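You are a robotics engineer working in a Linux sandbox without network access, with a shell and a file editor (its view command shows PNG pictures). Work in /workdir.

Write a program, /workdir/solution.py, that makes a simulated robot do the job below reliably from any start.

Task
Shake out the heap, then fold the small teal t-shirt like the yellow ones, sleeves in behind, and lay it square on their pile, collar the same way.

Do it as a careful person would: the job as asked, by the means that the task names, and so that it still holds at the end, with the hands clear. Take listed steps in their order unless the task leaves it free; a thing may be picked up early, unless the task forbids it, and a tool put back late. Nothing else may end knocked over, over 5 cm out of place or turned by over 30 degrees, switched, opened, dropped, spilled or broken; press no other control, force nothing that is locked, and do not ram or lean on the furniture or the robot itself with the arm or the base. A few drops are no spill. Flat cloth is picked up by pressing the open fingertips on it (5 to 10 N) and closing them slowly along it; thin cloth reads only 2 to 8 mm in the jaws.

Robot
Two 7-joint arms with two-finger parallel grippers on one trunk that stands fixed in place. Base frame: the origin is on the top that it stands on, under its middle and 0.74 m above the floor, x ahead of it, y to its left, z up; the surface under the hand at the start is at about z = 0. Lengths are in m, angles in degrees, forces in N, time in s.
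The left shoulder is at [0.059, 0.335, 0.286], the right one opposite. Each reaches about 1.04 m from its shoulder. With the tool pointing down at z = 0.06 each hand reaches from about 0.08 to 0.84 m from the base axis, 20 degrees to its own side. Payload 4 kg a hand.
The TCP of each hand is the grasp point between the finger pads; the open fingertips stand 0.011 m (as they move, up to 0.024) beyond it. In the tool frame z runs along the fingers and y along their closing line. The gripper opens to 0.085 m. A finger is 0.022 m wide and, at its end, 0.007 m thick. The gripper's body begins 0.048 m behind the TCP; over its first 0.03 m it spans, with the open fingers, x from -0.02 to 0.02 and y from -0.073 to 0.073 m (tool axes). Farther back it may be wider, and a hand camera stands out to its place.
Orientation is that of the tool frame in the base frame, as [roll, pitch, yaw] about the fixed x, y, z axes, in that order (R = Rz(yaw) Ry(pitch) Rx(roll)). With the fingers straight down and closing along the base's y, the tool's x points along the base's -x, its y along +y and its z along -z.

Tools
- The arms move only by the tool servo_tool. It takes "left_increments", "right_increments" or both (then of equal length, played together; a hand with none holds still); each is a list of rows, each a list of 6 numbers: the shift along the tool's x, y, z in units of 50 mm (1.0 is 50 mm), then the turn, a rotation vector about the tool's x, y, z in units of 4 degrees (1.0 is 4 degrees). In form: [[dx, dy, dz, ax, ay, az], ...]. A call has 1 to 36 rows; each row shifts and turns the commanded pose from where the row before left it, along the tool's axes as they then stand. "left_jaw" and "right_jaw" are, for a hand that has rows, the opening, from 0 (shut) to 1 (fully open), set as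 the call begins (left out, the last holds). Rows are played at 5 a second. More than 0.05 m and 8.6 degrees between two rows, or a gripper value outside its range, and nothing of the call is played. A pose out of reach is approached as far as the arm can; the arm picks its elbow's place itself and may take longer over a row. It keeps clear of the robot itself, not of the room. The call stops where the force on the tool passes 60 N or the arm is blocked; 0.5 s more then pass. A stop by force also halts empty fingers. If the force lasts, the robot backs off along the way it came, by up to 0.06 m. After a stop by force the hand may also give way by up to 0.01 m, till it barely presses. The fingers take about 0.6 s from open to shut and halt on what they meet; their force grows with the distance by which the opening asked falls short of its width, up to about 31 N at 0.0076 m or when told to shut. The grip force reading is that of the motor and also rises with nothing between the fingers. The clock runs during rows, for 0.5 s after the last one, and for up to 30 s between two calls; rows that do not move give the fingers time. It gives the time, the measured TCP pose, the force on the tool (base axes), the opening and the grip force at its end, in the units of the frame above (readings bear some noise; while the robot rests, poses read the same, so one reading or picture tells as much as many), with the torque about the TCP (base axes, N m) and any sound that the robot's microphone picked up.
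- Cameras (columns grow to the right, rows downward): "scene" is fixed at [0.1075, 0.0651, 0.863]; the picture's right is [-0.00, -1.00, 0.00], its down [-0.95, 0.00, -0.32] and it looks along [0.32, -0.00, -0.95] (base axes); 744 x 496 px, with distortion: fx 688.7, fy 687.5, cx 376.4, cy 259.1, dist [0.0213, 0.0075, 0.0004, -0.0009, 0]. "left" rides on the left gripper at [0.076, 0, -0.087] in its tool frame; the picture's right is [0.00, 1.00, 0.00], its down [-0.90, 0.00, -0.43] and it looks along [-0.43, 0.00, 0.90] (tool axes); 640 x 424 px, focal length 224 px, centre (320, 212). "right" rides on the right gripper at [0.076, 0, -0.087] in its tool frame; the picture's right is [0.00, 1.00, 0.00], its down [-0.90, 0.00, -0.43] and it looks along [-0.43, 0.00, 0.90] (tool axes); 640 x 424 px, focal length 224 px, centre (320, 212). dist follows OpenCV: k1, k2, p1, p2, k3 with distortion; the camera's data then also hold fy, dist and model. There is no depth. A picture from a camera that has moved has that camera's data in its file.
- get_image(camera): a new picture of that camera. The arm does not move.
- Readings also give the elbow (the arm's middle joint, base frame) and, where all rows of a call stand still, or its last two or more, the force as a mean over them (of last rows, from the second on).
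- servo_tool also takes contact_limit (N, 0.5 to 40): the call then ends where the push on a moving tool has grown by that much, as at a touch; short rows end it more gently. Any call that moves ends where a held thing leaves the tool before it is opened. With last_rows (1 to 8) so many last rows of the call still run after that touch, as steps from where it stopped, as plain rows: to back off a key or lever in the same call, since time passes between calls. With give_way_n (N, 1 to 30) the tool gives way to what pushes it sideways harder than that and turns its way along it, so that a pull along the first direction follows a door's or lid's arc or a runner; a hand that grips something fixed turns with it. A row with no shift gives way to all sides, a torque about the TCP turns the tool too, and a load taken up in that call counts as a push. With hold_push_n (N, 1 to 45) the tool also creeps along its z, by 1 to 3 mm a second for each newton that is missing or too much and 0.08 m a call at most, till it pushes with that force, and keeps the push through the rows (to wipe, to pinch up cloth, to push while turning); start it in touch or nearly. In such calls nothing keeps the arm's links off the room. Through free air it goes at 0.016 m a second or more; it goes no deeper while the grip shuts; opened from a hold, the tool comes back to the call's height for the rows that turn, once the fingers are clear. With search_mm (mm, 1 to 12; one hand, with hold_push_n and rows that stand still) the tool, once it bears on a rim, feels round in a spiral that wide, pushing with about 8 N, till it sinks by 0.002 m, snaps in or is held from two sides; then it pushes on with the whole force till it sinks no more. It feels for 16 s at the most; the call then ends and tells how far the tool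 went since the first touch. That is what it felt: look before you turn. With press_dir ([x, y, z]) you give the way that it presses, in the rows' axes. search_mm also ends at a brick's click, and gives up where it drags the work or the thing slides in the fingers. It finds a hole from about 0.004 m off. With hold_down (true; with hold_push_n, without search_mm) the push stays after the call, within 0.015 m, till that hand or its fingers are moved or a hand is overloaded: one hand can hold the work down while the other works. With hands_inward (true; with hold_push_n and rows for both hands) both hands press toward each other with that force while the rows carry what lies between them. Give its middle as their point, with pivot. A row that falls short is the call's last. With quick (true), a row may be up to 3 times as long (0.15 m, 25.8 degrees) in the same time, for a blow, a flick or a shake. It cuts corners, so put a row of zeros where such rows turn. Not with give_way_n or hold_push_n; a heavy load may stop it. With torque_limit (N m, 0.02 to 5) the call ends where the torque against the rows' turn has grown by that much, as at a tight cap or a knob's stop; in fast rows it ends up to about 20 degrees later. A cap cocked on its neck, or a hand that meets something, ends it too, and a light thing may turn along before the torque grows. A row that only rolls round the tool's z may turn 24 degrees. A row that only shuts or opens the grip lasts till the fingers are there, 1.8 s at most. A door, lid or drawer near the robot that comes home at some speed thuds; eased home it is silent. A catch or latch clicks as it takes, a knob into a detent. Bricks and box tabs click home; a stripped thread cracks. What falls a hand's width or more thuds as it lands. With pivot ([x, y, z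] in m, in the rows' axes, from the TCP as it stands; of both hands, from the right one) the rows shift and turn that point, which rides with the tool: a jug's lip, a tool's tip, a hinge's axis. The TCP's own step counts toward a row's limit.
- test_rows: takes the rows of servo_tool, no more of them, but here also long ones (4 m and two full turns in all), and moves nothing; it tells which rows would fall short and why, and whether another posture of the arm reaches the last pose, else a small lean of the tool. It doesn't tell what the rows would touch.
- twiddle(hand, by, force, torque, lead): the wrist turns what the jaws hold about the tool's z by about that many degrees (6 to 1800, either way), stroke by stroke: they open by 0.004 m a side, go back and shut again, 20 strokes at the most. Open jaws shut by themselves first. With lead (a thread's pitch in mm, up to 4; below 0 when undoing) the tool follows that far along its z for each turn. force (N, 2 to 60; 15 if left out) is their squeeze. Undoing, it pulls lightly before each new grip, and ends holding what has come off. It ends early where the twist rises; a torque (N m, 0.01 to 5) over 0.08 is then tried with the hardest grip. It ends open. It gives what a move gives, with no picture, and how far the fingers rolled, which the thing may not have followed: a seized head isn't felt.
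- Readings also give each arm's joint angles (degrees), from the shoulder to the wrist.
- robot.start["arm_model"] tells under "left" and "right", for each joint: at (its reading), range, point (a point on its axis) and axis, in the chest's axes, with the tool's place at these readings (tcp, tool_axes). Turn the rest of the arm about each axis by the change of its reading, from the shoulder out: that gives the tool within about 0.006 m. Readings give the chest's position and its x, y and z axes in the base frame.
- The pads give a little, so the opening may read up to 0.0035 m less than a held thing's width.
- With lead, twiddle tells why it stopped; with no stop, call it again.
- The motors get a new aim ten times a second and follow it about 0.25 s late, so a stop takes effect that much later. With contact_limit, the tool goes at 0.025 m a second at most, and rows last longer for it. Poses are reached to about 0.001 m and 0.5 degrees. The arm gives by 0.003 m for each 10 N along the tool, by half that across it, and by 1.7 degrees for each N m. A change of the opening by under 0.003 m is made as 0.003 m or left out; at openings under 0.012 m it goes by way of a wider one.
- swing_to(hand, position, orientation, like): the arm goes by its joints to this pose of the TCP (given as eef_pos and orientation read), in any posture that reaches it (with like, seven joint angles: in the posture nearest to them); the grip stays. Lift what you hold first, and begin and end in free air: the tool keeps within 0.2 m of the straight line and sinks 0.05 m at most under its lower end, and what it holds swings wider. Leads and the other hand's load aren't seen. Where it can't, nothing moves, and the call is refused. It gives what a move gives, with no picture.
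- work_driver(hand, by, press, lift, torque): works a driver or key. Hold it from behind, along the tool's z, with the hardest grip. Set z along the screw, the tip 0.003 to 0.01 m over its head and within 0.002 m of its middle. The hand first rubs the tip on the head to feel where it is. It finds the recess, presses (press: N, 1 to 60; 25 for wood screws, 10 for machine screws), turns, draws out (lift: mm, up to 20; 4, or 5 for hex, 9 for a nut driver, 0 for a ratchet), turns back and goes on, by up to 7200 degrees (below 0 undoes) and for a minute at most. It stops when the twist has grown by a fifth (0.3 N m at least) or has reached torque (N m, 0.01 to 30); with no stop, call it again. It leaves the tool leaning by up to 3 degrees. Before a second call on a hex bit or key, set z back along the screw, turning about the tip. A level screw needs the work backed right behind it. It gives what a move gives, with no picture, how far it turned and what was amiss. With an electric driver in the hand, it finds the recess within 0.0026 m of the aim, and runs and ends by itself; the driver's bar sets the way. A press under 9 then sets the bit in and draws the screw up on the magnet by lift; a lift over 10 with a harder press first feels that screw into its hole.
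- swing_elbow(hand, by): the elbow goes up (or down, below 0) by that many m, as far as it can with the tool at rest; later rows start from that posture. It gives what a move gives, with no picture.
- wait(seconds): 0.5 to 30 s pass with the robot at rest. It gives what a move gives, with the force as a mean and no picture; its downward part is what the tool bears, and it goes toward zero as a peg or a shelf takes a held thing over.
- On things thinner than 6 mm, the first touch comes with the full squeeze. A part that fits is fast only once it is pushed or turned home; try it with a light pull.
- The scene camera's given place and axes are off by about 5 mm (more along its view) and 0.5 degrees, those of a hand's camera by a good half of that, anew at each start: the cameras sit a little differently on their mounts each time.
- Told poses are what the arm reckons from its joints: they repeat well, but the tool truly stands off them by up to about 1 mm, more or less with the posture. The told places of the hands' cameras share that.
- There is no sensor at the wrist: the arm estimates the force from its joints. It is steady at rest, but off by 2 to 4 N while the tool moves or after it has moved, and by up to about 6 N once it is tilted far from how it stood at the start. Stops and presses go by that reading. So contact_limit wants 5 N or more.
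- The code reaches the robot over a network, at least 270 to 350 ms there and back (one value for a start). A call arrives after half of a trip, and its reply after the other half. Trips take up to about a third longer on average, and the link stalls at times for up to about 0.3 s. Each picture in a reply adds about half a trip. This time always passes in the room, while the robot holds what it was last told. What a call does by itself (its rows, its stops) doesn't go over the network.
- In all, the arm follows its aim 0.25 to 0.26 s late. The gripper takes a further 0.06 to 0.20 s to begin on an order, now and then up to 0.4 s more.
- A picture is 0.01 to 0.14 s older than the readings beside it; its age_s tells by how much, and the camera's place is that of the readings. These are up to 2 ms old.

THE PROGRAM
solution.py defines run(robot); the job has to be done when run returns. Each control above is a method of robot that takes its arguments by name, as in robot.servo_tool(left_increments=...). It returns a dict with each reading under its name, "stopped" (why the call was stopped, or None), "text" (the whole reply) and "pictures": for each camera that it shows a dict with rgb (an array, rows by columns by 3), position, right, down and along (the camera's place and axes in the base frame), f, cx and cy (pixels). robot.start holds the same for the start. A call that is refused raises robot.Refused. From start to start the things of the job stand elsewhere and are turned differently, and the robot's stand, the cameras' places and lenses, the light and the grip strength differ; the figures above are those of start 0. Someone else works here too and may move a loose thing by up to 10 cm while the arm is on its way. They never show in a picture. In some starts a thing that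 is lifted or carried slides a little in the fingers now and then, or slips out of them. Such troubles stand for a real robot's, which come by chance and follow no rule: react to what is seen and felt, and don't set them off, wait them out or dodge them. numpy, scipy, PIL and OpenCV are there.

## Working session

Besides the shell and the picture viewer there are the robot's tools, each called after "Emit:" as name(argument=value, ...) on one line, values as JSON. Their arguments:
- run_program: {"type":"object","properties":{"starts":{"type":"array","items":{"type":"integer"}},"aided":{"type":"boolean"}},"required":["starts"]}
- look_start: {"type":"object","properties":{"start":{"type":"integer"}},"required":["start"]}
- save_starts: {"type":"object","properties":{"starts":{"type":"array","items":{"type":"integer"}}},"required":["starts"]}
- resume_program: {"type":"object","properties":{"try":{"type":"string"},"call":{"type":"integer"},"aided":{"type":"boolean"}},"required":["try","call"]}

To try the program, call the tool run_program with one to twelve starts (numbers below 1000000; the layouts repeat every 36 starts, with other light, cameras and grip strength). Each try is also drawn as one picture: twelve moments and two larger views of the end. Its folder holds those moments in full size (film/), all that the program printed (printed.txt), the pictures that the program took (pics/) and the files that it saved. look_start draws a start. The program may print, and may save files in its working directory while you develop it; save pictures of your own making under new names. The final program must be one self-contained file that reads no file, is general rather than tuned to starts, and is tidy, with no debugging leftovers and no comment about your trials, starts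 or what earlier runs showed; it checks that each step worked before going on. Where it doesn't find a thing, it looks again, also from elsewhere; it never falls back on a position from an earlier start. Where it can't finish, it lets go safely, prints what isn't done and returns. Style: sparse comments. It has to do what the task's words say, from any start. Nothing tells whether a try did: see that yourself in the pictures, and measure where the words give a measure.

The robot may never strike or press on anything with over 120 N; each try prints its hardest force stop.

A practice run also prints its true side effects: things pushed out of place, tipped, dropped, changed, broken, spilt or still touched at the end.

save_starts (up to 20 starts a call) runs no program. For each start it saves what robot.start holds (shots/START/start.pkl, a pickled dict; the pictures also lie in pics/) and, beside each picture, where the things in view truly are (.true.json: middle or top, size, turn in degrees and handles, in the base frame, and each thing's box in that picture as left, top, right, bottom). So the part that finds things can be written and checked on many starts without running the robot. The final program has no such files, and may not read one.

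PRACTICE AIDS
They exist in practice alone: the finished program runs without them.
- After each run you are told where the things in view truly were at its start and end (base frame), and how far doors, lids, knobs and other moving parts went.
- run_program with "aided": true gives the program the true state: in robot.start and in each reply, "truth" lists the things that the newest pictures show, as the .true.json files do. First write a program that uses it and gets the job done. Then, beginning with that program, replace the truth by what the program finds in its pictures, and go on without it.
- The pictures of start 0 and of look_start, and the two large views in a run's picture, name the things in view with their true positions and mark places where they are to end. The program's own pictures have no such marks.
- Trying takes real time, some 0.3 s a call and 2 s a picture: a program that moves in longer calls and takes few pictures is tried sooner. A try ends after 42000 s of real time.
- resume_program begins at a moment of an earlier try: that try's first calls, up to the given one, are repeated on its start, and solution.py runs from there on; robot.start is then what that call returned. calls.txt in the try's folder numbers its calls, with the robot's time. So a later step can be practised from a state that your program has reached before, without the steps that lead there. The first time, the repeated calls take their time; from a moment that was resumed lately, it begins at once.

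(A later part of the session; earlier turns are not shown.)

```bash
cd /workdir && cat src/a_head.py src/b_kin.py src/c_arms.py
```

```text
"""Shake out the teal t-shirt, fold it and lay it on the pile of yellow ones.

A hand's pose is [x, y, z, yaw, lean_x, lean_y]: the place of the shut fingertips' lowest edge,
the heading of the tool's x and the way in which the fingers lean out of the vertical (degrees).
"""
from collections import namedtuple
from contextlib import suppress
from itertools import combinations, product

import cv2
import numpy as np
from scipy import ndimage
from scipy.optimize import minimize
from scipy.spatial.transform import Rotation
from scipy.stats import theilslopes

HANDS = ("left", "right")
OTHER = {"left": "right", "right": "left"}
SIDE = {"left": 1, "right": -1}
BASES = {hand: np.array([0.06, 0.33 * SIDE[hand]]) for hand in HANDS}
SHOULDER_Z, UPPER_ARM, FOREARM, WRIST, FINGERTIP = 0.286, 0.421, 0.3144, 0.3095, 0.0248
FULL_OPENING = 0.085
CLEAR_Z = 0.13


class Trouble(Exception):
    """A step did not work; the job goes on from a fresh look."""


class Blocked(Trouble):
    """An arm could not follow its rows."""


def first(items):
    return items[0]


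def wrap(angle):
    return (angle + 180.0) % 360.0 - 180.0


def heading(v):
    return np.degrees(np.arctan2(v[..., 1], v[..., 0]))


def along(angle):
    return np.stack([np.cos(np.radians(angle)), np.sin(np.radians(angle))], -1)


def length(v):
    return np.linalg.norm(v, axis=-1)


def unit(v):
    return v / (length(v)[..., None] + 1e-12)


def turned(v, angle):
    return np.asarray(v, float) @ np.array([along(angle), along(angle + 90)])


def pose(xy, z, yaw, lean=(0.0, 0.0)):
    return np.array([*xy, z, yaw, *lean], float)


def shifted(poses, xy=(0, 0), z=0.0):
    return {hand: q + pose(xy, z, 0) for hand, q in poses.items()}


# ---------------------------------------------------------------- what the arms can reach

HAND_BALLS = np.array([[0, 0, -0.005, 0.025], [0, 0.035, -0.07, 0.033], [0, -0.035, -0.07, 0.033],
                       [-0.01, 0, -0.13, 0.055], [0.078, 0, -0.10, 0.03], [0.045, 0, -0.17, 0.05],
                       [0, 0, -0.22, 0.045], [0, 0, -0.31, 0.055]])
RADII = np.r_[HAND_BALLS[:, 3], 0.045, 0.045, 0.05, 0.07, 0.05, 0.05, 0.05]
TRUNK_BALLS = [[0.01, 0, 0.03, 0.06], [0.01, 0, 0.1, 0.06]] + [[-0.02, 0, z, 0.03] for z in np.arange(0.2, 0.9, 0.08)]
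BASE_BALLS = {hand: [[*BASES[hand], z, r] for z, r in ((0.03, 0.05), (0.1, 0.05), (0.17, 0.05), (0.27, 0.07))]
              for hand in HANDS}
FIXED_BALLS = {hand: np.array(TRUNK_BALLS + BASE_BALLS[OTHER[hand]]) for hand in HANDS}


def tool_frames(poses):
    """TCP places and tool axes of fingertip poses."""
    poses = np.atleast_2d(poses)
    (c, s), o = along(poses[:, 3]).T, np.zeros(len(poses))
    tilt = Rotation.from_rotvec(np.stack([poses[:, 5], -poses[:, 4], o], 1), degrees=True).as_matrix()
    axes = tilt @ np.stack([c, s, o, s, -c, o, o, o, o - 1], 1).reshape(-1, 3, 3)
    tcp = poses[:, :3] - axes[:, :, 2] * FINGERTIP
    tcp[:, :2] += axes[:, :2, 0] * 0.0066 * np.clip(axes[:, 2:, 0] / 0.25, -1, 1)
    tcp[:, 2] += 0.011 * np.abs(axes[:, 2, 0])
    return tcp, axes


def unwound(hand, xy, yaw):
    out = heading(xy - BASES[hand])
    return out + wrap(yaw - out)


def gaps(these, these_radii, those, those_radii):
    """Least gap between each of these sets of balls and each of those."""
    a, b = (balls.reshape(-1, balls.shape[2]).astype(np.float32) for balls in (these, those))
    d = np.sqrt(np.maximum((a * a).sum(1)[:, None] + (b * b).sum(1) - 2 * a @ b.T, 0))
    d = d.reshape(len(these), -1, len(those), len(those_radii)) - these_radii[:, None, None].astype(np.float32)
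    return (d.min(1) - those_radii).min(2)


def elbow_up(hand, poses):
    """Joint angles, wrist and elbow of an arm that stays in one upright plane."""
    def angle(a, b, axis):
        return np.degrees(np.arctan2((np.cross(a, b) * axis).sum(1), (a * b).sum(1)))

    tcp, axes = tool_frames(poses)
    fingers, shoulder = axes[:, :, 2], np.append(BASES[hand], SHOULDER_Z)
    wrist = tcp - fingers * WRIST
    v = wrist - shoulder
    reach, out = length(v), unit(v * [1, 1, 0])
    cosine = (UPPER_ARM ** 2 + reach ** 2 - FOREARM ** 2) / (2 * UPPER_ARM * reach)
    rise = np.arcsin(v[:, 2] / reach) + np.arccos(np.clip(cosine, -1, 1))
    upper = out * np.cos(rise)[:, None] + np.outer(np.sin(rise), [0, 0, 1])
    elbow, normal = shoulder + UPPER_ARM * upper, out[:, [1, 0, 2]] * [-1, 1, 0]
    forearm = unit(wrist - elbow)
    hinge, side = unit(np.cross(forearm, fingers)), SIDE[hand]
    joints = [-side * heading(out), 90 - np.degrees(rise), 0 * rise, angle(upper, forearm, normal),
              side * angle(normal, hinge, forearm), angle(forearm, fingers, hinge),
              side * angle(np.cross(fingers, hinge), axes[:, :, 0], fingers)]
    return np.array(joints), wrist, elbow


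def posture(hand, poses):
    """Room left to the arm's limits (m) and balls that cover the arm."""
    poses, shoulder = np.atleast_2d(poses), np.append(BASES[hand], SHOULDER_Z)
    tcp, axes = tool_frames(poses)
    joints, wrist, elbow = elbow_up(hand, poses)
    wound = SIDE[hand] * (heading(poses[:, :2] - BASES[hand]) - poses[:, 3])
    j5, j6, j7 = np.abs([joints[4], joints[5], wound + wrap(joints[6] - wound)])
    reach, radius = length(wrist - shoulder), length(wrist[:, :2] - BASES[hand])
    balls = tcp[:, None] + HAND_BALLS[:, :3] @ axes.transpose(0, 2, 1)
    to_base = (length(balls[:, :, :2] - BASES[hand]) - HAND_BALLS[:, 3]).min(1) - 0.07
    to_table = (balls[:, 1:, 2] - HAND_BALLS[1:, 3]).min(1) - 0.025
    links = [wrist + (elbow - wrist) * t for t in (0.25, 0.5, 0.75, 1)]
    links += [elbow + (shoulder - elbow) * t for t in (0.25, 0.5, 0.75)]
    balls, fixed = np.concatenate([balls, np.stack(links, 1)], 1), FIXED_BALLS[hand]
    to_trunk = gaps(balls, RADII, fixed[None, :, :3], fixed[:, 3])[:, 0] - 0.01
    room = np.min([0.722 - reach, reach - 0.262, radius - 0.15, to_base, to_table, to_trunk, 0.002 * (112 - j6),
                   0.002 * (j6 - 10), 0.001 * (125 - j5), 0.001 * (155 - j7)], 0)
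    return room, balls


def strain(room, steepness=1500):
    return np.maximum(0.03 - room, 0) ** 2 * 1500 + np.maximum(-room, 0) * steepness


def meeting(left, right):
    """Strain of each posture of the left arm beside each of the right; no arm is to pass over the other."""
    def from_top(a, b):
        return gaps(a[:, 9:, :2], RADII[9:], b[:, :, :2], RADII)

    over = np.minimum(from_top(left, right), from_top(right, left).T)
    return strain(gaps(left, RADII, right, RADII) - 0.005) + strain(over + 0.02, 300)


def path_strain(path):
    (room_l, balls_l), (room_r, balls_r) = (posture(hand, [poses[hand] for poses in path]) for hand in HANDS)
    return strain(room_l) + strain(room_r) + np.diag(meeting(balls_l, balls_r))


def swing(start, goal, steps=8):
    """Poses from start to goal, each hand going round its arm's base."""
    def polar(hand, q):
        out = heading(q[:2] - BASES[hand])
        return np.array([out, length(q[:2] - BASES[hand]), q[2], q[3] - out, *turned(q[4:], -out)])

    def between(hand, t):
        p = polar(hand, start[hand]) * (1 - t) + polar(hand, goal[hand]) * t
        return pose(BASES[hand] + along(p[0]) * p[1], p[2], p[3] + p[0], turned(p[4:], p[0]))

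    return [{hand: between(hand, k / steps) for hand in HANDS} for k in range(1, steps + 1)]


def aside(hand):
    return pose(BASES[hand] + 0.38 * along(25 * SIDE[hand]), 0.36, 25 * SIDE[hand])


def view_pose(hand, target, height, turn=0.0):
    """Cost and pose that show the target in the part of the picture which the fingers leave free."""
    out = heading(target - BASES[hand])
    options, costs = [], []
    for slant, lower in product(range(-24, 45, 4), (0, 0.05, 0.1, 0.15)):
        q = pose((0, 0), 0, out + turn, along(out) * slant + along(out + turn) * 8.5)
        (tcp,), (axes,) = tool_frames(q)
        camera = np.append(target - along(out) * (height - lower) * np.tan(np.radians(slant)), height - lower)
        q[:3] = camera - tcp - axes @ [0.076, 0, -0.087]
        options.append(q)
        costs.append((slant / 30) ** 2 + lower * 10)
    costs = costs + strain(posture(hand, options)[0])
    return costs.min(), options[costs.argmin()]


# ---------------------------------------------------------------- moving

class Arms:
    def __init__(self, robot):
        self.robot = robot
        self.read(robot.start)

    def read(self, reply):
        self.reply, self.at = reply, {}
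        for hand in HANDS:
            axes = Rotation.from_euler("xyz", reply[hand + "_orientation"], degrees=True).as_matrix()
            lean = unit(axes[:2, 2]) * np.degrees(np.arccos(np.clip(-axes[2, 2], -1, 1)))
            yaw = heading(Rotation.from_rotvec([-lean[1], lean[0], 0], degrees=True).apply(axes[:, 0]))
            q = pose((0, 0), 0, yaw, lean)
            q[:3] = reply[hand + "_eef_pos"] - tool_frames(q)[0][0]
            by_joint = heading(q[:2] - BASES[hand]) - SIDE[hand] * reply[hand + "_joint angles"][6]
            q[3] = by_joint + wrap(yaw - by_joint)
            self.at[hand] = q

    def width(self, hand):
        return self.reply[hand + "_width"]

    def force(self, hand):
        return np.array(self.reply[hand + "_contact_force"])

    def picture(self, camera):
        return self.robot.get_image(camera=camera)["pictures"][camera]

    def play(self, path, jaw=None, **options):
        """Run a path of poses, one for each row."""
        for row in range(0, len(path), 36):
            part, call = path[row:row + 36], dict(options)
            for hand in part[0]:
                tcp, axes = tool_frames([self.at[hand]] + [poses[hand] for poses in part])
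                back = axes[:-1].transpose(0, 2, 1)
                shifts = (back @ np.diff(tcp, axis=0)[:, :, None])[:, :, 0]
                turns = Rotation.from_matrix(back @ axes[1:]).as_rotvec(degrees=True)
                call[hand + "_increments"] = np.c_[shifts / 0.05, turns / 4].tolist()
                if length(shifts).max() > 0.0495 or length(turns).max() > 8.5:
                    call["quick"] = True
                if jaw is not None:
                    call[hand + "_jaw"] = jaw / FULL_OPENING
            try:
                self.read(self.robot.servo_tool(**call))
            except self.robot.Refused as refusal:
                raise Trouble(f"a move was refused: {refusal}")
            stopped = self.reply["stopped"]
            if stopped and "other arm" not in stopped:
                raise Trouble(stopped)
            if stopped or "out of reach" in self.reply["text"] and self.distance(part[-1]) > 0.01:
                raise Blocked("a hand fell short of its aim")

    def distance(self, poses):
        return max(length((q - self.at[hand]) * [1, 1, 1, 0.001, 0.001, 0.001]) for hand, q in poses.items())

    def move(self, *stops, step=0.04, turn=8.0, jaw=None, tries=3):
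        """Go straight from stop to stop."""
        path, last = [], self.at
        for stop in stops:
            change = {hand: stop[hand] - last[hand] for hand in stop}
            rows = int(np.ceil(max(max(length(d[:3]) / step, length(d[3:]) * 1.1 / turn, 1) for d in change.values())))
            path += [{hand: last[hand] + change[hand] * k / rows for hand in stop} for k in range(1, rows + 1)]
            last = stop
        try:
            self.play(path, jaw)
        except Blocked:
            if not tries or not self.raise_elbows():
                raise
            done = np.argmin([self.distance(poses) for poses in path])
            self.move(*path[done:], step=step, turn=turn, tries=tries - 1)

    def stay(self, rows, jaw=None, hands=HANDS, **options):
        self.play([{hand: self.at[hand] for hand in hands}] * rows, jaw, **options)

    def swing_to(self, hand, q, like):
        (tcp,), (axes,) = tool_frames(q)
        with suppress(self.robot.Refused):
            self.read(self.robot.swing_to(hand=hand, position=tcp.tolist(), like=like.tolist(),
                                          orientation=Rotation.from_matrix(axes).as_euler("xyz", degrees=True).tolist()))

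    def raise_elbows(self):
        """Rows let the elbows drift; bring them back up in small steps, which keep the tools in place."""
        raised = False
        for hand, q in self.at.items():
            joints, _, elbow = elbow_up(hand, q)
            if length(elbow[0] - self.reply[hand + "_elbow"]) > 0.03:
                now, raised = np.array(self.reply[hand + "_joint angles"]), True
                for like in np.linspace(now, joints[:, 0], 2 + int(np.abs(joints[:, 0] - now).max() / 25))[1:]:
                    self.swing_to(hand, q, like)
                log("  elbow", hand, now, self.reply[hand + "_joint angles"], length(elbow[0] - self.reply[hand + "_elbow"]))
        return raised

    def swing_by_joints(self, goal):
        for hand in HANDS + HANDS[:1]:
            if self.distance({hand: goal[hand]}) > 0.005:
                self.swing_to(hand, goal[hand], elbow_up(hand, goal[hand])[0][:, 0])

    def rise(self):
        if min(q[2] for q in self.at.values()) < CLEAR_Z - 0.01:
            goal = {hand: pose(q[:2], max(q[2], CLEAR_Z), q[3], q[4:]) for hand, q in self.at.items()}
            try:
                self.move(goal)
            except Blocked:
                self.swing_by_joints({hand: q + pose(unit(aside(hand)[:2] - q[:2]) * 0.04, 0, 0) for hand, q in goal.items()})

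    def travel(self, goal, jaw=None):
        """Take the empty hands through free air, by a way that keeps the arms apart."""
        self.rise()
        start, goal, rest = self.at, {**self.at, **goal}, {hand: aside(hand) for hand in HANDS}
        routes = [[goal], [rest, goal]]
        for hand in HANDS:
            other = OTHER[hand]
            routes += [[{**start, hand: goal[hand]}, goal], [{**goal, other: rest[other]}, goal],
                       [{**start, other: rest[other]}, goal],
                       [{**start, other: rest[other]}, {**goal, other: rest[other]}, goal],
                       [{**start, hand: rest[hand]}, rest, {**goal, other: rest[other]}, goal]]
        paths = [sum((swing(a, b) for a, b in zip([start] + route, route)), []) for route in routes]
        path = min(paths, key=lambda p: path_strain(p).max() + 0.03 * len(p))
        try:
            self.move(*path, step=0.1, turn=20, jaw=jaw)
        except Blocked:
            self.swing_by_joints(goal)
            if self.distance(goal) > 0.02:
                self.swing_by_joints(rest)
                self.swing_by_joints(goal)
            if self.distance(goal) > 0.02:
                raise
```

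```bash
cd /workdir && cat src/d_see.py
```

```text
# ---------------------------------------------------------------- seeing

CELL = 0.0025
CORNER = np.array([-0.05, -0.85])
GRID = CORNER + CELL * np.moveaxis(np.mgrid[:400, :680], 0, -1)
PILE_TOP = 0.042
BODY_HALF, BODY_LENGTH = 0.16, 0.435


def mirrored(left, right=None):
    return np.array(left + [(u, -v) for u, v in (right or left)[::-1] if v])


def resampled(line, step):
    run = np.r_[0, np.cumsum(length(np.diff(line, axis=0)))]
    marks = np.linspace(0, run[-1], int(run[-1] / step) + 2)
    return np.c_[np.interp(marks, run, line[:, 0]), np.interp(marks, run, line[:, 1])]


def closed(line):
    return np.r_[line, line[:1]]


# Outlines as (towards the collar, to the left): a yellow shirt from its middle, the teal one from its hem.
FOLDED = mirrored([(0.094, 0), (0.097, 0.03), (0.104, 0.049), (0.092, 0.058), (0.082, 0.088), (0, 0.089),
                   (-0.1, 0.082), (-0.11, 0.072), (-0.112, 0)])
NECKLINE = mirrored([(0.08, -0.053), (0.06, -0.045), (0.045, -0.03), (0.036, 0)])
NECK = [(0.422, 0), (BODY_LENGTH, 0.047), (0.42, 0.058), (0.408, 0.091)]
OPEN_SIDE = NECK + [(0.385, 0.16), (0.35, 0.21), (0.265, 0.185), (0.265, BODY_HALF), (0, BODY_HALF), (0, 0)]
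FOLDED_SIDE = NECK + [(0, 0.085), (0, 0)]
SPREAD, STRIP = mirrored(OPEN_SIDE), mirrored(FOLDED_SIDE)
PACKET = mirrored(NECK + [(0.223, 0.089), (0.213, 0.08), (0.213, 0)])
STAGES = (SPREAD, mirrored(FOLDED_SIDE, OPEN_SIDE), STRIP, PACKET)


class Frame(namedtuple("Frame", "origin angle")):
    def world(self, points):
        return self.origin + turned(points, self.angle)

    def local(self, points):
        return turned(points - self.origin, -self.angle)


def sample(raster, points):
    cells = np.moveaxis((np.atleast_2d(points) - CORNER) / CELL, -1, 0)
    return ndimage.map_coordinates(raster, cells, order=1, output=float, mode="nearest")


def filled(polygon):
    cells = np.round((polygon - CORNER) / CELL).astype(np.int32)[:, ::-1]
    return cv2.fillPoly(np.zeros(GRID.shape[:2], np.uint8), [cells.copy()], 1) > 0


def depth(mask):
    """How far each cell lies inside the mask (m); below 0 outside."""
    inside, outside = (cv2.distanceTransform(m.astype(np.uint8), cv2.DIST_L2, 5) for m in (mask, ~mask))
    return np.clip(np.where(mask, inside - 0.5, 0.5 - outside), -1e4, 1e4) * CELL


def grown(mask, by):
    return depth(mask) > -by


def main_part(mask, weight=1.0):
    labels, count = ndimage.label(mask)
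    return labels == np.bincount(labels.ravel(), (mask * weight).ravel())[1:].argmax() + 1 if count else mask


def project(picture, points):
    d = points - picture["position"]
    ahead = np.maximum(d @ picture["along"], 1e-3)
    x, y = d @ picture["right"] / ahead, d @ picture["down"] / ahead
    if picture.get("dist") is not None:
        k1, k2, p1, p2, k3 = picture["dist"]
        r = np.minimum(x * x + y * y, 1.5)
        gain = 1 + k1 * r + k2 * r ** 2 + k3 * r ** 3
        x, y = x * gain + 2 * p1 * x * y + p2 * (r + 2 * x * x), y * gain + p1 * (r + 2 * y * y) + 2 * p2 * x * y
    return picture["f"] * x + picture["cx"], picture.get("fy", picture["f"]) * y + picture["cy"]


def colours(picture, points, on_hand=True):
    """The picture's colours at a raster of points, and which of them it shows."""
    u, v = (np.clip(w, -9, 9999).astype(np.float32) for w in project(picture, points))
    rows, columns = picture["rgb"].shape[:2]
    seen = (u > 1) & (u < columns - 2) & (v > 1) & (v < rows - 2)
    if on_hand:
        seen &= v < picture["cy"] + 18 + np.maximum(np.abs(u - picture["cx"]) - 115, 0)
    return cv2.remap(np.asarray(picture["rgb"], np.float32), u, v, cv2.INTER_LINEAR), seen


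def from_above(picture, z, on_hand=True):
    return colours(picture, np.dstack([GRID, np.full(GRID.shape[:2], z)]), on_hand)


def tealness(rgb):
    red, green, blue = np.moveaxis(cv2.GaussianBlur(rgb, (0, 0), 0.7), -1, 0)
    return 0.6 * green + 0.35 * blue - red - 4


def find_table(pictures):
    """The table is the bright area on which all pictures agree, up to its straight edges."""
    bright, dark = np.zeros((2, *GRID.shape[:2]), bool)
    near = length(GRID - [0.3, 0]) < 0.2
    for picture in pictures:
        rgb, seen = from_above(picture, 0)
        red, green, blue = np.moveaxis(cv2.GaussianBlur(rgb, (0, 0), 1), -1, 0)
        light = green > 0.6 * np.percentile(green[seen & near], 70)
        bright |= seen & light
        dark |= seen & ~light & (tealness(rgb) < 0)
    core = grown(main_part(grown(bright & ~dark, -0.06)), 0.06)
    border, table = dark & grown(core, 0.004), np.ones_like(core)
    for _ in range(5):
        lines = cv2.HoughLines(border.astype(np.uint8), 2, np.radians(0.5), 100)
        if lines is None:
            break
        offset, angle = lines[0].ravel()[:2]
        beyond = (GRID - CORNER) @ [np.sin(angle), np.cos(angle)] - offset * CELL
        beyond *= -np.sign(beyond[core].mean())
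        border &= np.abs(beyond) > 0.02
        if (beyond[core] > 0).mean() < 0.1:
            table &= beyond < 0
    return table & grown(core, 0.3)


def pile_evidence(picture, table, on_hand=True):
    """Rasters of edges towards yellow (two) and of dark seams."""
    rgb, seen = from_above(picture, PILE_TOP - 0.004, on_hand)
    red, green, blue = np.moveaxis(cv2.GaussianBlur(rgb, (0, 0), 1.3), -1, 0)
    hue = np.degrees(np.arctan2(1.732 * (green - blue), np.maximum(2 * red - green - blue, 1)))
    slope = np.array(np.gradient(hue + 0.2 * (green - blue)))
    seams = np.tanh((cv2.GaussianBlur(green + blue, (0, 0), 4) - green - blue) / 10)
    usable = grown(seen & table & (tealness(rgb) < 0), -0.008)
    return np.array([*(slope / np.sqrt((slope ** 2).sum(0) + 2.0)), seams], np.float32) * usable


def pile_marks():
    rim, seam = resampled(closed(FOLDED), 0.005), resampled(NECKLINE, 0.005)
    return (rim[1:] + rim[:-1]) / 2, turned(unit(np.diff(rim, axis=0)), 90), seam


def pile_score(evidence, frame):
    rim, inward, seam = pile_marks()
    rim, inward = frame.world(rim), turned(inward, frame.angle)
    edges = sample(evidence[0], rim) * inward[:, 0] + sample(evidence[1], rim) * inward[:, 1]
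    return edges.mean() + 0.2 * sample(evidence[2], frame.world(seam)).mean()


def refined(score, frame, reach=1, tries=150):
    """The nearby frame with the highest score, after that score."""
    def moved(p):
        return Frame(frame.origin + p[:2] * 0.005, frame.angle + p[2] * 2)

    best = minimize(lambda p: -score(moved(p)), np.zeros(3), method="Nelder-Mead",
                    options=dict(initial_simplex=np.eye(4, 3, -1) * reach, xatol=0.03, fatol=1, maxfev=tries))
    return -best.fun, moved(best.x)


def find_pile(evidence):
    """Score, lead over the opposite collar direction, and frame of the best match to a folded shirt."""
    rim, inward, _ = pile_marks()
    soft = [cv2.GaussianBlur(layer, (0, 0), 1.5)[::2, ::2] for layer in evidence[:2]]
    peaks = []
    for angle in range(0, 360, 8):
        cells = tuple(np.round(turned(rim, angle) / (2 * CELL)).astype(int).T + 30)
        match = 0
        for layer, weights in zip(soft, turned(inward, angle).T):
            kernel = np.zeros((61, 61), np.float32)
            np.add.at(kernel, cells, weights)
            match = match + cv2.filter2D(layer, -1, kernel, borderType=cv2.BORDER_CONSTANT)
        peaks.append((match.max(), angle, GRID[::2, ::2].reshape(-1, 2)[match.argmax()]))
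    fits = [refined(lambda f: pile_score(evidence, f), Frame(place - along(angle) * flip / 180 * 0.015, angle + flip))
            for _, angle, place in sorted(peaks, key=first)[-3:] for flip in (0, 180)]
    score, frame = max(fits, key=first)
    return score, score - max(s for s, f in fits if abs(wrap(f.angle - frame.angle)) > 60), frame


Corner = namedtuple("Corner", "place inward turn")
Match = namedtuple("Match", "mean worst overhang frame")


class Cloth:
    """The teal shirt as seen from above; later pictures fill in what the first does not show."""

    def __init__(self, pictures, table, z=0.005):
        rgb, seen = from_above(pictures[0], z)
        for more, shown in (from_above(picture, z) for picture in pictures[1:]):
            rgb, seen = np.where(seen[..., None], rgb, more), seen | shown
        strength = tealness(rgb)
        teal = seen & (strength > 0) & grown(table, 0.05)
        teal &= main_part(grown(teal, 0.004), np.maximum(strength, 0))
        self.mask = grown(grown(ndimage.binary_fill_holes(teal), -0.003), 0.003)
        self.area = self.mask.sum() * CELL ** 2
        self.found = self.area > 0.008
        if self.found:
            self.unseen = GRID[grown(self.mask, 0.008) & ~seen]
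            self.depth = depth(self.mask)
            self.pattern = self.mask & (strength < -8)
            self.teal, self.light = teal, rgb[..., 1]
            rim = max(cv2.findContours(self.mask.astype(np.uint8), cv2.RETR_EXTERNAL, cv2.CHAIN_APPROX_NONE)[0], key=len)
            rim = resampled(closed(CORNER + CELL * rim[:, 0, ::-1]), CELL)[:-1]
            self.rim = ndimage.gaussian_filter1d(rim, 1, axis=0, mode="wrap")
            self.middle = (rim.min(0) + rim.max(0)) / 2

    def shows_print(self):
        return self.pattern.sum() * CELL ** 2 > 0.001

    def corners(self):
        """Place, inward direction and turn (degrees) of each corner that sticks out."""
        ahead, behind = unit(np.roll(self.rim, -10, 0) - self.rim), unit(np.roll(self.rim, 10, 0) - self.rim)
        inward = unit(ahead + behind)
        turn = np.degrees(np.arccos(np.clip(-(ahead * behind).sum(1), -1, 1)))
        turn *= sample(self.depth, self.rim + 0.008 * inward) > 0
        peaks = (turn == ndimage.maximum_filter1d(turn, 17, mode="wrap")) & (turn > 25)
        return [Corner(self.rim[i], inward[i], turn[i]) for i in np.flatnonzero(peaks)]

    def misfit(self, frame, points, cap=0.015):
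        return np.minimum(np.abs(sample(self.depth, frame.world(points))), cap)

    def fit(self, frame, points):
        return refined(lambda f: -self.misfit(f, points).mean(), frame, 2)[1]

    def match(self, outline, angle):
        """Mean misfit, worst misfit (both without the sleeves), overhang and frame of the outline's best fit."""
        marks = resampled(closed(outline), 0.01)
        marks = marks[(marks[:, 0] < 0.24) | (np.abs(marks[:, 1]) < 0.11)]
        middle = (outline.min(0) + outline.max(0)) / 2
        fits = [self.fit(Frame(GRID[self.mask].mean(0) - turned(middle, a), a), marks) for a in (angle, angle - 20, angle + 20)]
        frame = self.fit(min(fits, key=lambda f: self.misfit(f, marks).mean()), marks)
        misfit = self.misfit(frame, marks, 0.05)
        return Match(misfit.mean(), misfit.max(), -sample(depth(filled(frame.world(outline))), self.rim).min(), frame)

    def hem(self):
        """The best straight edge of the body's width between two square sides: its flaw and frame."""
        def marks(half):
            return resampled(mirrored([(0.14, -half), (0, -half)]), 0.012)

        def flaw(frame, half):
            return self.misfit(frame, marks(half), 0.04).mean() / 0.005 + abs(half - BODY_HALF) / 0.025

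        options = []
        for angle in range(0, 360, 4):
            u, v = turned(self.rim, -angle).T
            sides = v[(u > u.min() + 0.03) & (u < u.min() + 0.1)]
            options.append((Frame(turned((u.min() + 0.004, (sides.min() + sides.max()) / 2), angle), angle), np.ptp(sides) / 2))
        frame, half = min(options, key=lambda option: flaw(*option))
        frame = self.fit(frame, marks(half))
        return flaw(frame, half), frame

    def lies_face_down(self, hem):
        """The print is on the front; the top of the shirt may be turned over onto the body or under it."""
        top = np.median(self.ends(hem, [-0.09, -0.07, 0.07, 0.09])[1])
        chest = hem.world(list(product(np.linspace(top - 0.14, top - 0.006, 40), np.linspace(-0.03, 0.03, 20))))
        printed = sample(self.teal, chest).mean() < 0.975
        lines = 1 - cv2.GaussianBlur(self.light, (0, 0), 1) / (cv2.GaussianBlur(self.light, (0, 0), 3) + 1)
        u, slope, v = np.meshgrid(np.arange(0.05, top - 0.03, 0.002), np.linspace(0, 0.7, 12), np.linspace(0.06, 0.14, 30))
        shoulders = min(sample(lines, hem.world(np.stack([u + slope * (v - 0.1), side * v], -1))).mean(2).max()
                        for side in (1, -1))
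        log("face", top, sample(self.teal, chest).mean(), shoulders)
        return not printed if top > 0.31 else printed == (shoulders > 0.028)

    def outermost(self, frame, way):
        """A grip just inside the place that lies farthest along this way in the frame."""
        way = turned(unit(np.array(way, float)), frame.angle)
        inner = GRID[self.depth > 0.007]
        return inner[(inner @ way).argmax()]

    def edge(self, frame, side, u):
        """How far the cloth reaches to one side of the frame's axis, at each u."""
        v = np.arange(0, 0.3, 0.001)
        points = np.stack(np.broadcast_arrays(np.reshape(u, (-1, 1)), side * v), -1)
        return np.squeeze(((sample(self.depth, frame.world(points)) > 0) * v).max(1))

    def ends(self, frame, v):
        """Where the cloth begins and ends along the frame's axis, at each v."""
        u = np.arange(-0.3, 0.6, 0.001)
        points = np.stack(np.broadcast_arrays(u, np.reshape(v, (-1, 1))), -1)
        inside = sample(self.depth, frame.world(points)) > 0
        return u[inside.argmax(1)], u[::-1][inside[:, ::-1].argmax(1)]

    def strip(self, frame):
        """The frame along the middle of the folded strip, from its hem, with its half width there and its length."""
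        u = np.linspace(0.03, 0.37, 25)
        left, right = self.edge(frame, 1, u), self.edge(frame, -1, u)
        slope, offset = theilslopes((left - right) / 2, u)[:2]
        frame = Frame(frame.world((0, offset)), frame.angle + np.degrees(slope))
        near, far = self.ends(frame, np.linspace(-0.07, 0.07, 29))
        hem = np.median(near)
        return Frame(frame.world((hem, 0)), frame.angle), (left[0] + right[0]) / 2, far.max() - hem
```

```bash
cd /workdir && cat src/e_plan.py src/f_site.py
```

```text
# ---------------------------------------------------------------- planning for two hands

# Two grips at a height; the fingers may be tilted about the line between them, best by the first of the tilts.
Hold = namedtuple("Hold", "a b z tilts")
Plan = namedtuple("Plan", "cost hands legs")
UPRIGHT, ANY_TILT = np.array([0]), np.array([0, 18, -18, 36, -36, 52, -52, 68, -68])
SCOOP, TRAILING = np.array([18, 10, 26]), np.array([20, 32, 8, -4, -16, -28])
SLANTS = np.array([-30, -15, 0, 10, 20, 30, 40])
ORDERS = (HANDS, HANDS[::-1])


def hold_across(frame, u, half, z, tilts=ANY_TILT):
    return Hold(*frame.world([(u, half), (u, -half)]), z, tilts * np.sign(half))


def held(at, hands):
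    return Hold(at[hands[0]][:2], at[hands[1]][:2], at[hands[0]][2], ANY_TILT)


def hand_options(hand, place, hold, inward, yaws):
    """For each yaw and each slant towards the other hand, the two best poses, with their costs and balls."""
    yaw, slant, tilt = (x.ravel() for x in np.meshgrid(yaws, SLANTS, hold.tilts, indexing="ij"))
    leans = np.outer(slant, inward) + np.outer(tilt, along(heading(hold.a - hold.b) - 90))
    poses = np.c_[np.tile([*place, hold.z], (len(yaw), 1)), yaw, leans]
    room, balls = posture(hand, poses)
    liking = ((slant - 5) / 35) ** 2 + ((tilt - hold.tilts[0]) / 25) ** 2
    if hold.z < 0.06:
        room = np.minimum(room, posture(hand, poses + pose((0, 0), CLEAR_Z, 0))[0] + 0.005)
    else:
        liking *= 0.3
    costs = (strain(room) + liking).reshape(-1, len(hold.tilts))
    best = (costs.argsort(1)[:, :2] + np.arange(len(costs))[:, None] * len(hold.tilts)).reshape(len(yaws), -1)
    return np.c_[poses, slant][best], costs.ravel()[best], balls[best.ravel()]


def leading_up(before, after, hands):
    """Holds from one to the next that do not cross the arms."""
    def state(hold):
        line = (hold.a - hold.b) * SIDE[hands[0]]
        return np.array([*(hold.a + hold.b) / 2, hold.z, wrap(heading(line) - 90), length(line) / 2])

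    start, change = state(before), state(after) - state(before)
    count = int(max(length(change[:3]) / 0.15, abs(change[3]) / 25)) + 1
    states = [start + change * k / count for k in range(1, count)]
    return [hold_across(Frame(s[:2], s[3]), 0, s[4] * SIDE[hands[0]], s[2]) for s in states] + [after]


def plan_holds(holds, hands, dense=True, at=None, firm=0.015):
    """Poses for holds[i] and the way there are legs[i]; hands[0] has grip a. With at, the grips are taken already.

    A change of slant wrings the cloth; firm is its cost for each degree.
    """
    legs = [holds[:1]] + [leading_up(a, b, hands) if dense else [b] for a, b in zip(holds, holds[1:])]
    offsets, steps = {}, []
    for hold in sum(legs, []):
        places = dict(zip(hands, hold[:2]))
        facing = wrap(heading(places["left"] - places["right"]) - 90)
        options = []
        for hand in HANDS:
            if not steps:
                yaws = [at[hand][3]] if at else [unwound(hand, places[hand], facing + turn) for turn in (90, -90)]
                offsets[hand] = np.array(yaws) - facing
            inward = unit(places[OTHER[hand]] - places[hand])
            if at and not steps:
                options.append((np.array([[[*at[hand], at[hand][4:] @ inward]]]), np.zeros((1, 1)), posture(hand, at[hand])[1]))
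            else:
                options.append(hand_options(hand, places[hand], hold, inward, facing + offsets[hand]))
        (left, cost_l, balls_l), (right, cost_r, balls_r) = options
        costs = meeting(balls_l, balls_r).reshape(cost_l.shape + cost_r.shape) + np.add.outer(cost_l, cost_r)
        steps.append((left, right, costs.transpose(0, 2, 1, 3)))
    bounds = sum(costs.min((2, 3)) for _, _, costs in steps)
    best = (np.inf, [])
    for (i, j), bound in sorted(np.ndenumerate(bounds), key=lambda item: item[1]):
        if bound < best[0]:
            chain = [(left[i], right[j], costs[i, j]) for left, right, costs in steps]
            best = min(best, smoothest(chain, firm, 1 / 40 ** 2 if dense else 0), key=first)
    path = iter(best[1])
    return Plan(best[0], hands, [[next(path) for _ in leg] for leg in legs])


def smoothest(steps, firm, calm):
    """Pick a pose for each hand from each step, so that the costs and the changes of lean stay small."""
    def changes(before, after):
        change = before[:, None, 4:] - after[:, 4:]
        return calm * (change[..., :2] ** 2).sum(2) + firm * np.abs(change[..., 2])

    totals, links = [steps[0][2]], []
    for before, (left, right, costs) in zip(steps, steps[1:]):
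        links.append((changes(before[0], left), changes(before[1], right)))
        total = (totals[-1][:, None] + links[-1][0][:, :, None]).min(0)
        totals.append((total[:, :, None] + links[-1][1]).min(1) + costs)
    picks = [np.unravel_index(totals[-1].argmin(), totals[-1].shape)]
    for total, (left, right) in zip(totals[-2::-1], links[::-1]):
        i, j = picks[-1]
        picks.append(np.unravel_index((total + np.add.outer(left[:, i], right[:, j])).argmin(), total.shape))
    return totals[-1].min(), [{"left": left[i, :6], "right": right[j, :6]} for (left, right, _), (i, j) in zip(steps, picks[::-1])]


def best_plan(holds, dense=True, **options):
    return min((plan_holds(holds, hands, dense, **options) for hands in ORDERS), key=first)


# ---------------------------------------------------------------- where to work

INSET = 0.012
HEM_HANG = 0.415
PACKET_GRIP = 0.068
PACKET_MIDDLE = 0.325
PACKET_FIRM = 0.12


def arched(start, end, arch):
    return [start, Hold((start.a + end.a) / 2, (start.b + end.b) / 2, arch * length(end.a - start.a), ANY_TILT[:3]), end]


def side_fold(frame, side, hem=(INSET, 0.148), sleeve=(0.345, 0.18), slack=0.0):
    """The grips are mirrored outside the wanted crease, as each pinch draws the shirt outward, less its slack."""
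    grips = np.array([hem, sleeve])
    mirrors = np.array([0.093, 0.107 - slack]) - 0.004 * side
    ends = np.c_[grips[:, 0], 2 * mirrors - grips[:, 1]]
    return arched(Hold(*frame.world(grips * [1, side]), 0, UPRIGHT),
                  Hold(*frame.world(ends * [1, side]), 0.014, TRAILING * side), 0.375)


def half_fold(frame, half=0.083, total=BODY_LENGTH):
    return arched(hold_across(frame, INSET, half - 0.015, 0, UPRIGHT),
                  hold_across(frame, 2 * total - 0.5, half - 0.015, 0.02, -TRAILING), 0.35)


def onto_pile(pile, half=PACKET_GRIP, size=0.22):
    """The packet hangs from its fold, brushes the pile's collar end and is drawn out over the pile."""
    end = 0.021 - size / 2
    return [hold_across(pile, end + 0.22, -half, 0.295), hold_across(pile, end + 0.235, -half, 0.225),
            hold_across(pile, end + 0.185, -half, 0.205), hold_across(pile, end + 0.045, -half, PILE_TOP + 0.03, TRAILING),
            hold_across(pile, end, -half, PILE_TOP + 0.016, TRAILING)]


def laying(frame, half, hang):
    """Draw hanging cloth out on the table, so that its held edge ends at the frame's origin."""
    return [hold_across(frame, hang + 0.05, half, hang), hold_across(frame, hang / 2 + 0.025, half, hang / 2),
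            hold_across(frame, 0.02, half, 0.015, TRAILING)]


class Room:
    """The free part of the table, and the best places on it for each step."""

    def __init__(self, table, pile):
        self.table, self.pile, self.fold_sites = table, pile, {}
        edge, stack = depth(table), -depth(filled(pile.world(FOLDED)))
        robot = np.min([length(GRID - [0.01, 0]) - 0.06] + [length(GRID - base) - 0.05 for base in BASES.values()], 0)
        self.for_cloth = np.min([edge + 0.03, stack - 0.015, robot - 0.01], 0)
        self.for_fingers = np.min([edge - 0.022, stack - 0.05, robot - 0.03], 0)
        self.on_pile = -stack

    def crowding(self, origins, angle, cloth, grips):
        rooms = [sample(free, np.atleast_2d(origins)[:, None] + turned(points, angle)).min(1)
                 for free, points in ((self.for_cloth, cloth), (self.for_fingers, grips))]
        return 2 * sum(strain(room, 750) for room in rooms)

    def search(self, outline, grips, costs, tries, polish=0):
        """The frame where the outline and grips have room and the sum of the costs is least, after that sum."""
        def total(frame, limit=np.inf):
            value = self.crowding(*frame, cloth, grips)[0]
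            for cost in costs:
                value += cost(frame) if value < limit else 10
            return value

        rim = resampled(closed(outline), 0.04)
        middle = rim.mean(0)
        cloth = np.r_[outline, rim, (rim[::4] + middle) / 2, [middle]]
        cells = np.array(list(product(np.arange(0.25, 0.6, 0.06), np.arange(-0.36, 0.37, 0.06))))
        places = cells[:, None] + list(product((0, -0.02, 0.02), repeat=2))
        options = []
        for angle in range(-180, 180, 15):
            origins = places - turned(middle, angle)
            crowd = self.crowding(origins.reshape(-1, 2), angle, cloth, grips).reshape(len(cells), -1)
            rank = crowd.min(1) + 15 * length(cells - [0.4, 0])
            options += [(rank[i], Frame(origins[i, k], angle)) for i, k in enumerate(crowd.argmin(1))]
        found, limit = [], np.inf
        for _, frame in sorted(options, key=first)[:tries]:
            found.append((total(frame, limit), frame))
            limit = min(limit, found[-1][0] + 3 * polish)
        for _, frame in sorted(found, key=first)[:polish]:
            score, frame = refined(lambda f: -total(f), frame, 3, 50)
            found.append((-score, frame))
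        return min(found, key=first)

    def fold_site(self, hands):
        """Where hands that hold the hem in this order best lay the shirt face down, after its cost."""
        if hands not in self.fold_sites:
            place = onto_pile(self.pile)[1::3]
            costs = [lambda f: plan_holds(laying(f, 0.148, HEM_HANG), hands, False).cost,
                     lambda f: best_plan(half_fold(f), False).cost,
                     lambda f: best_plan([hold_across(f, 0.21, PACKET_GRIP, 0.01, SCOOP)] + place, False, firm=PACKET_FIRM).cost,
                     lambda f: best_plan(side_fold(f, 1), False).cost,
                     lambda f: best_plan(side_fold(f, -1), False).cost]
            grips = mirrored([(0.345, 0.175), (INSET, 0.148), (0.005, 0.07)])
            self.fold_sites[hands] = self.search(SPREAD, grips, costs, 400, 2)
        return self.fold_sites[hands]

    def lay_site(self, at, half, hang, holding):
        """Cost, frame and order of hands for laying out what is held, to be taken up again by other corners."""
        sites = []
        for hands in ORDERS:
            if len(holding) == 2:
                outline = mirrored([(hang - 0.03, 0.17), (0.1, 0.18), (0, half + 0.01)])
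                grips = mirrored([(hang - 0.11, 0.15), (INSET, half)])
            else:
                line = [0, half if holding[0] == hands[0] else -half]
                outline, grips = mirrored([(hang, 0.08), (0, 0.03)]) + line, np.array([(0, 0), (hang - 0.05, 0)]) + line
            costs = [lambda f: best_plan([Hold(*f.world(grips[[0, -1]]), 0, UPRIGHT)]).cost,
                     lambda f: plan_holds([held(at, hands)] + laying(f, half, hang), hands, False, at).cost / 2,
                     lambda f: plan_holds([held(at, hands)] + laying(f, half, hang), hands, True, at).cost / 2]
            sites.append((*self.search(outline, grips, costs, 150), hands))
        return min(sites, key=first)
```

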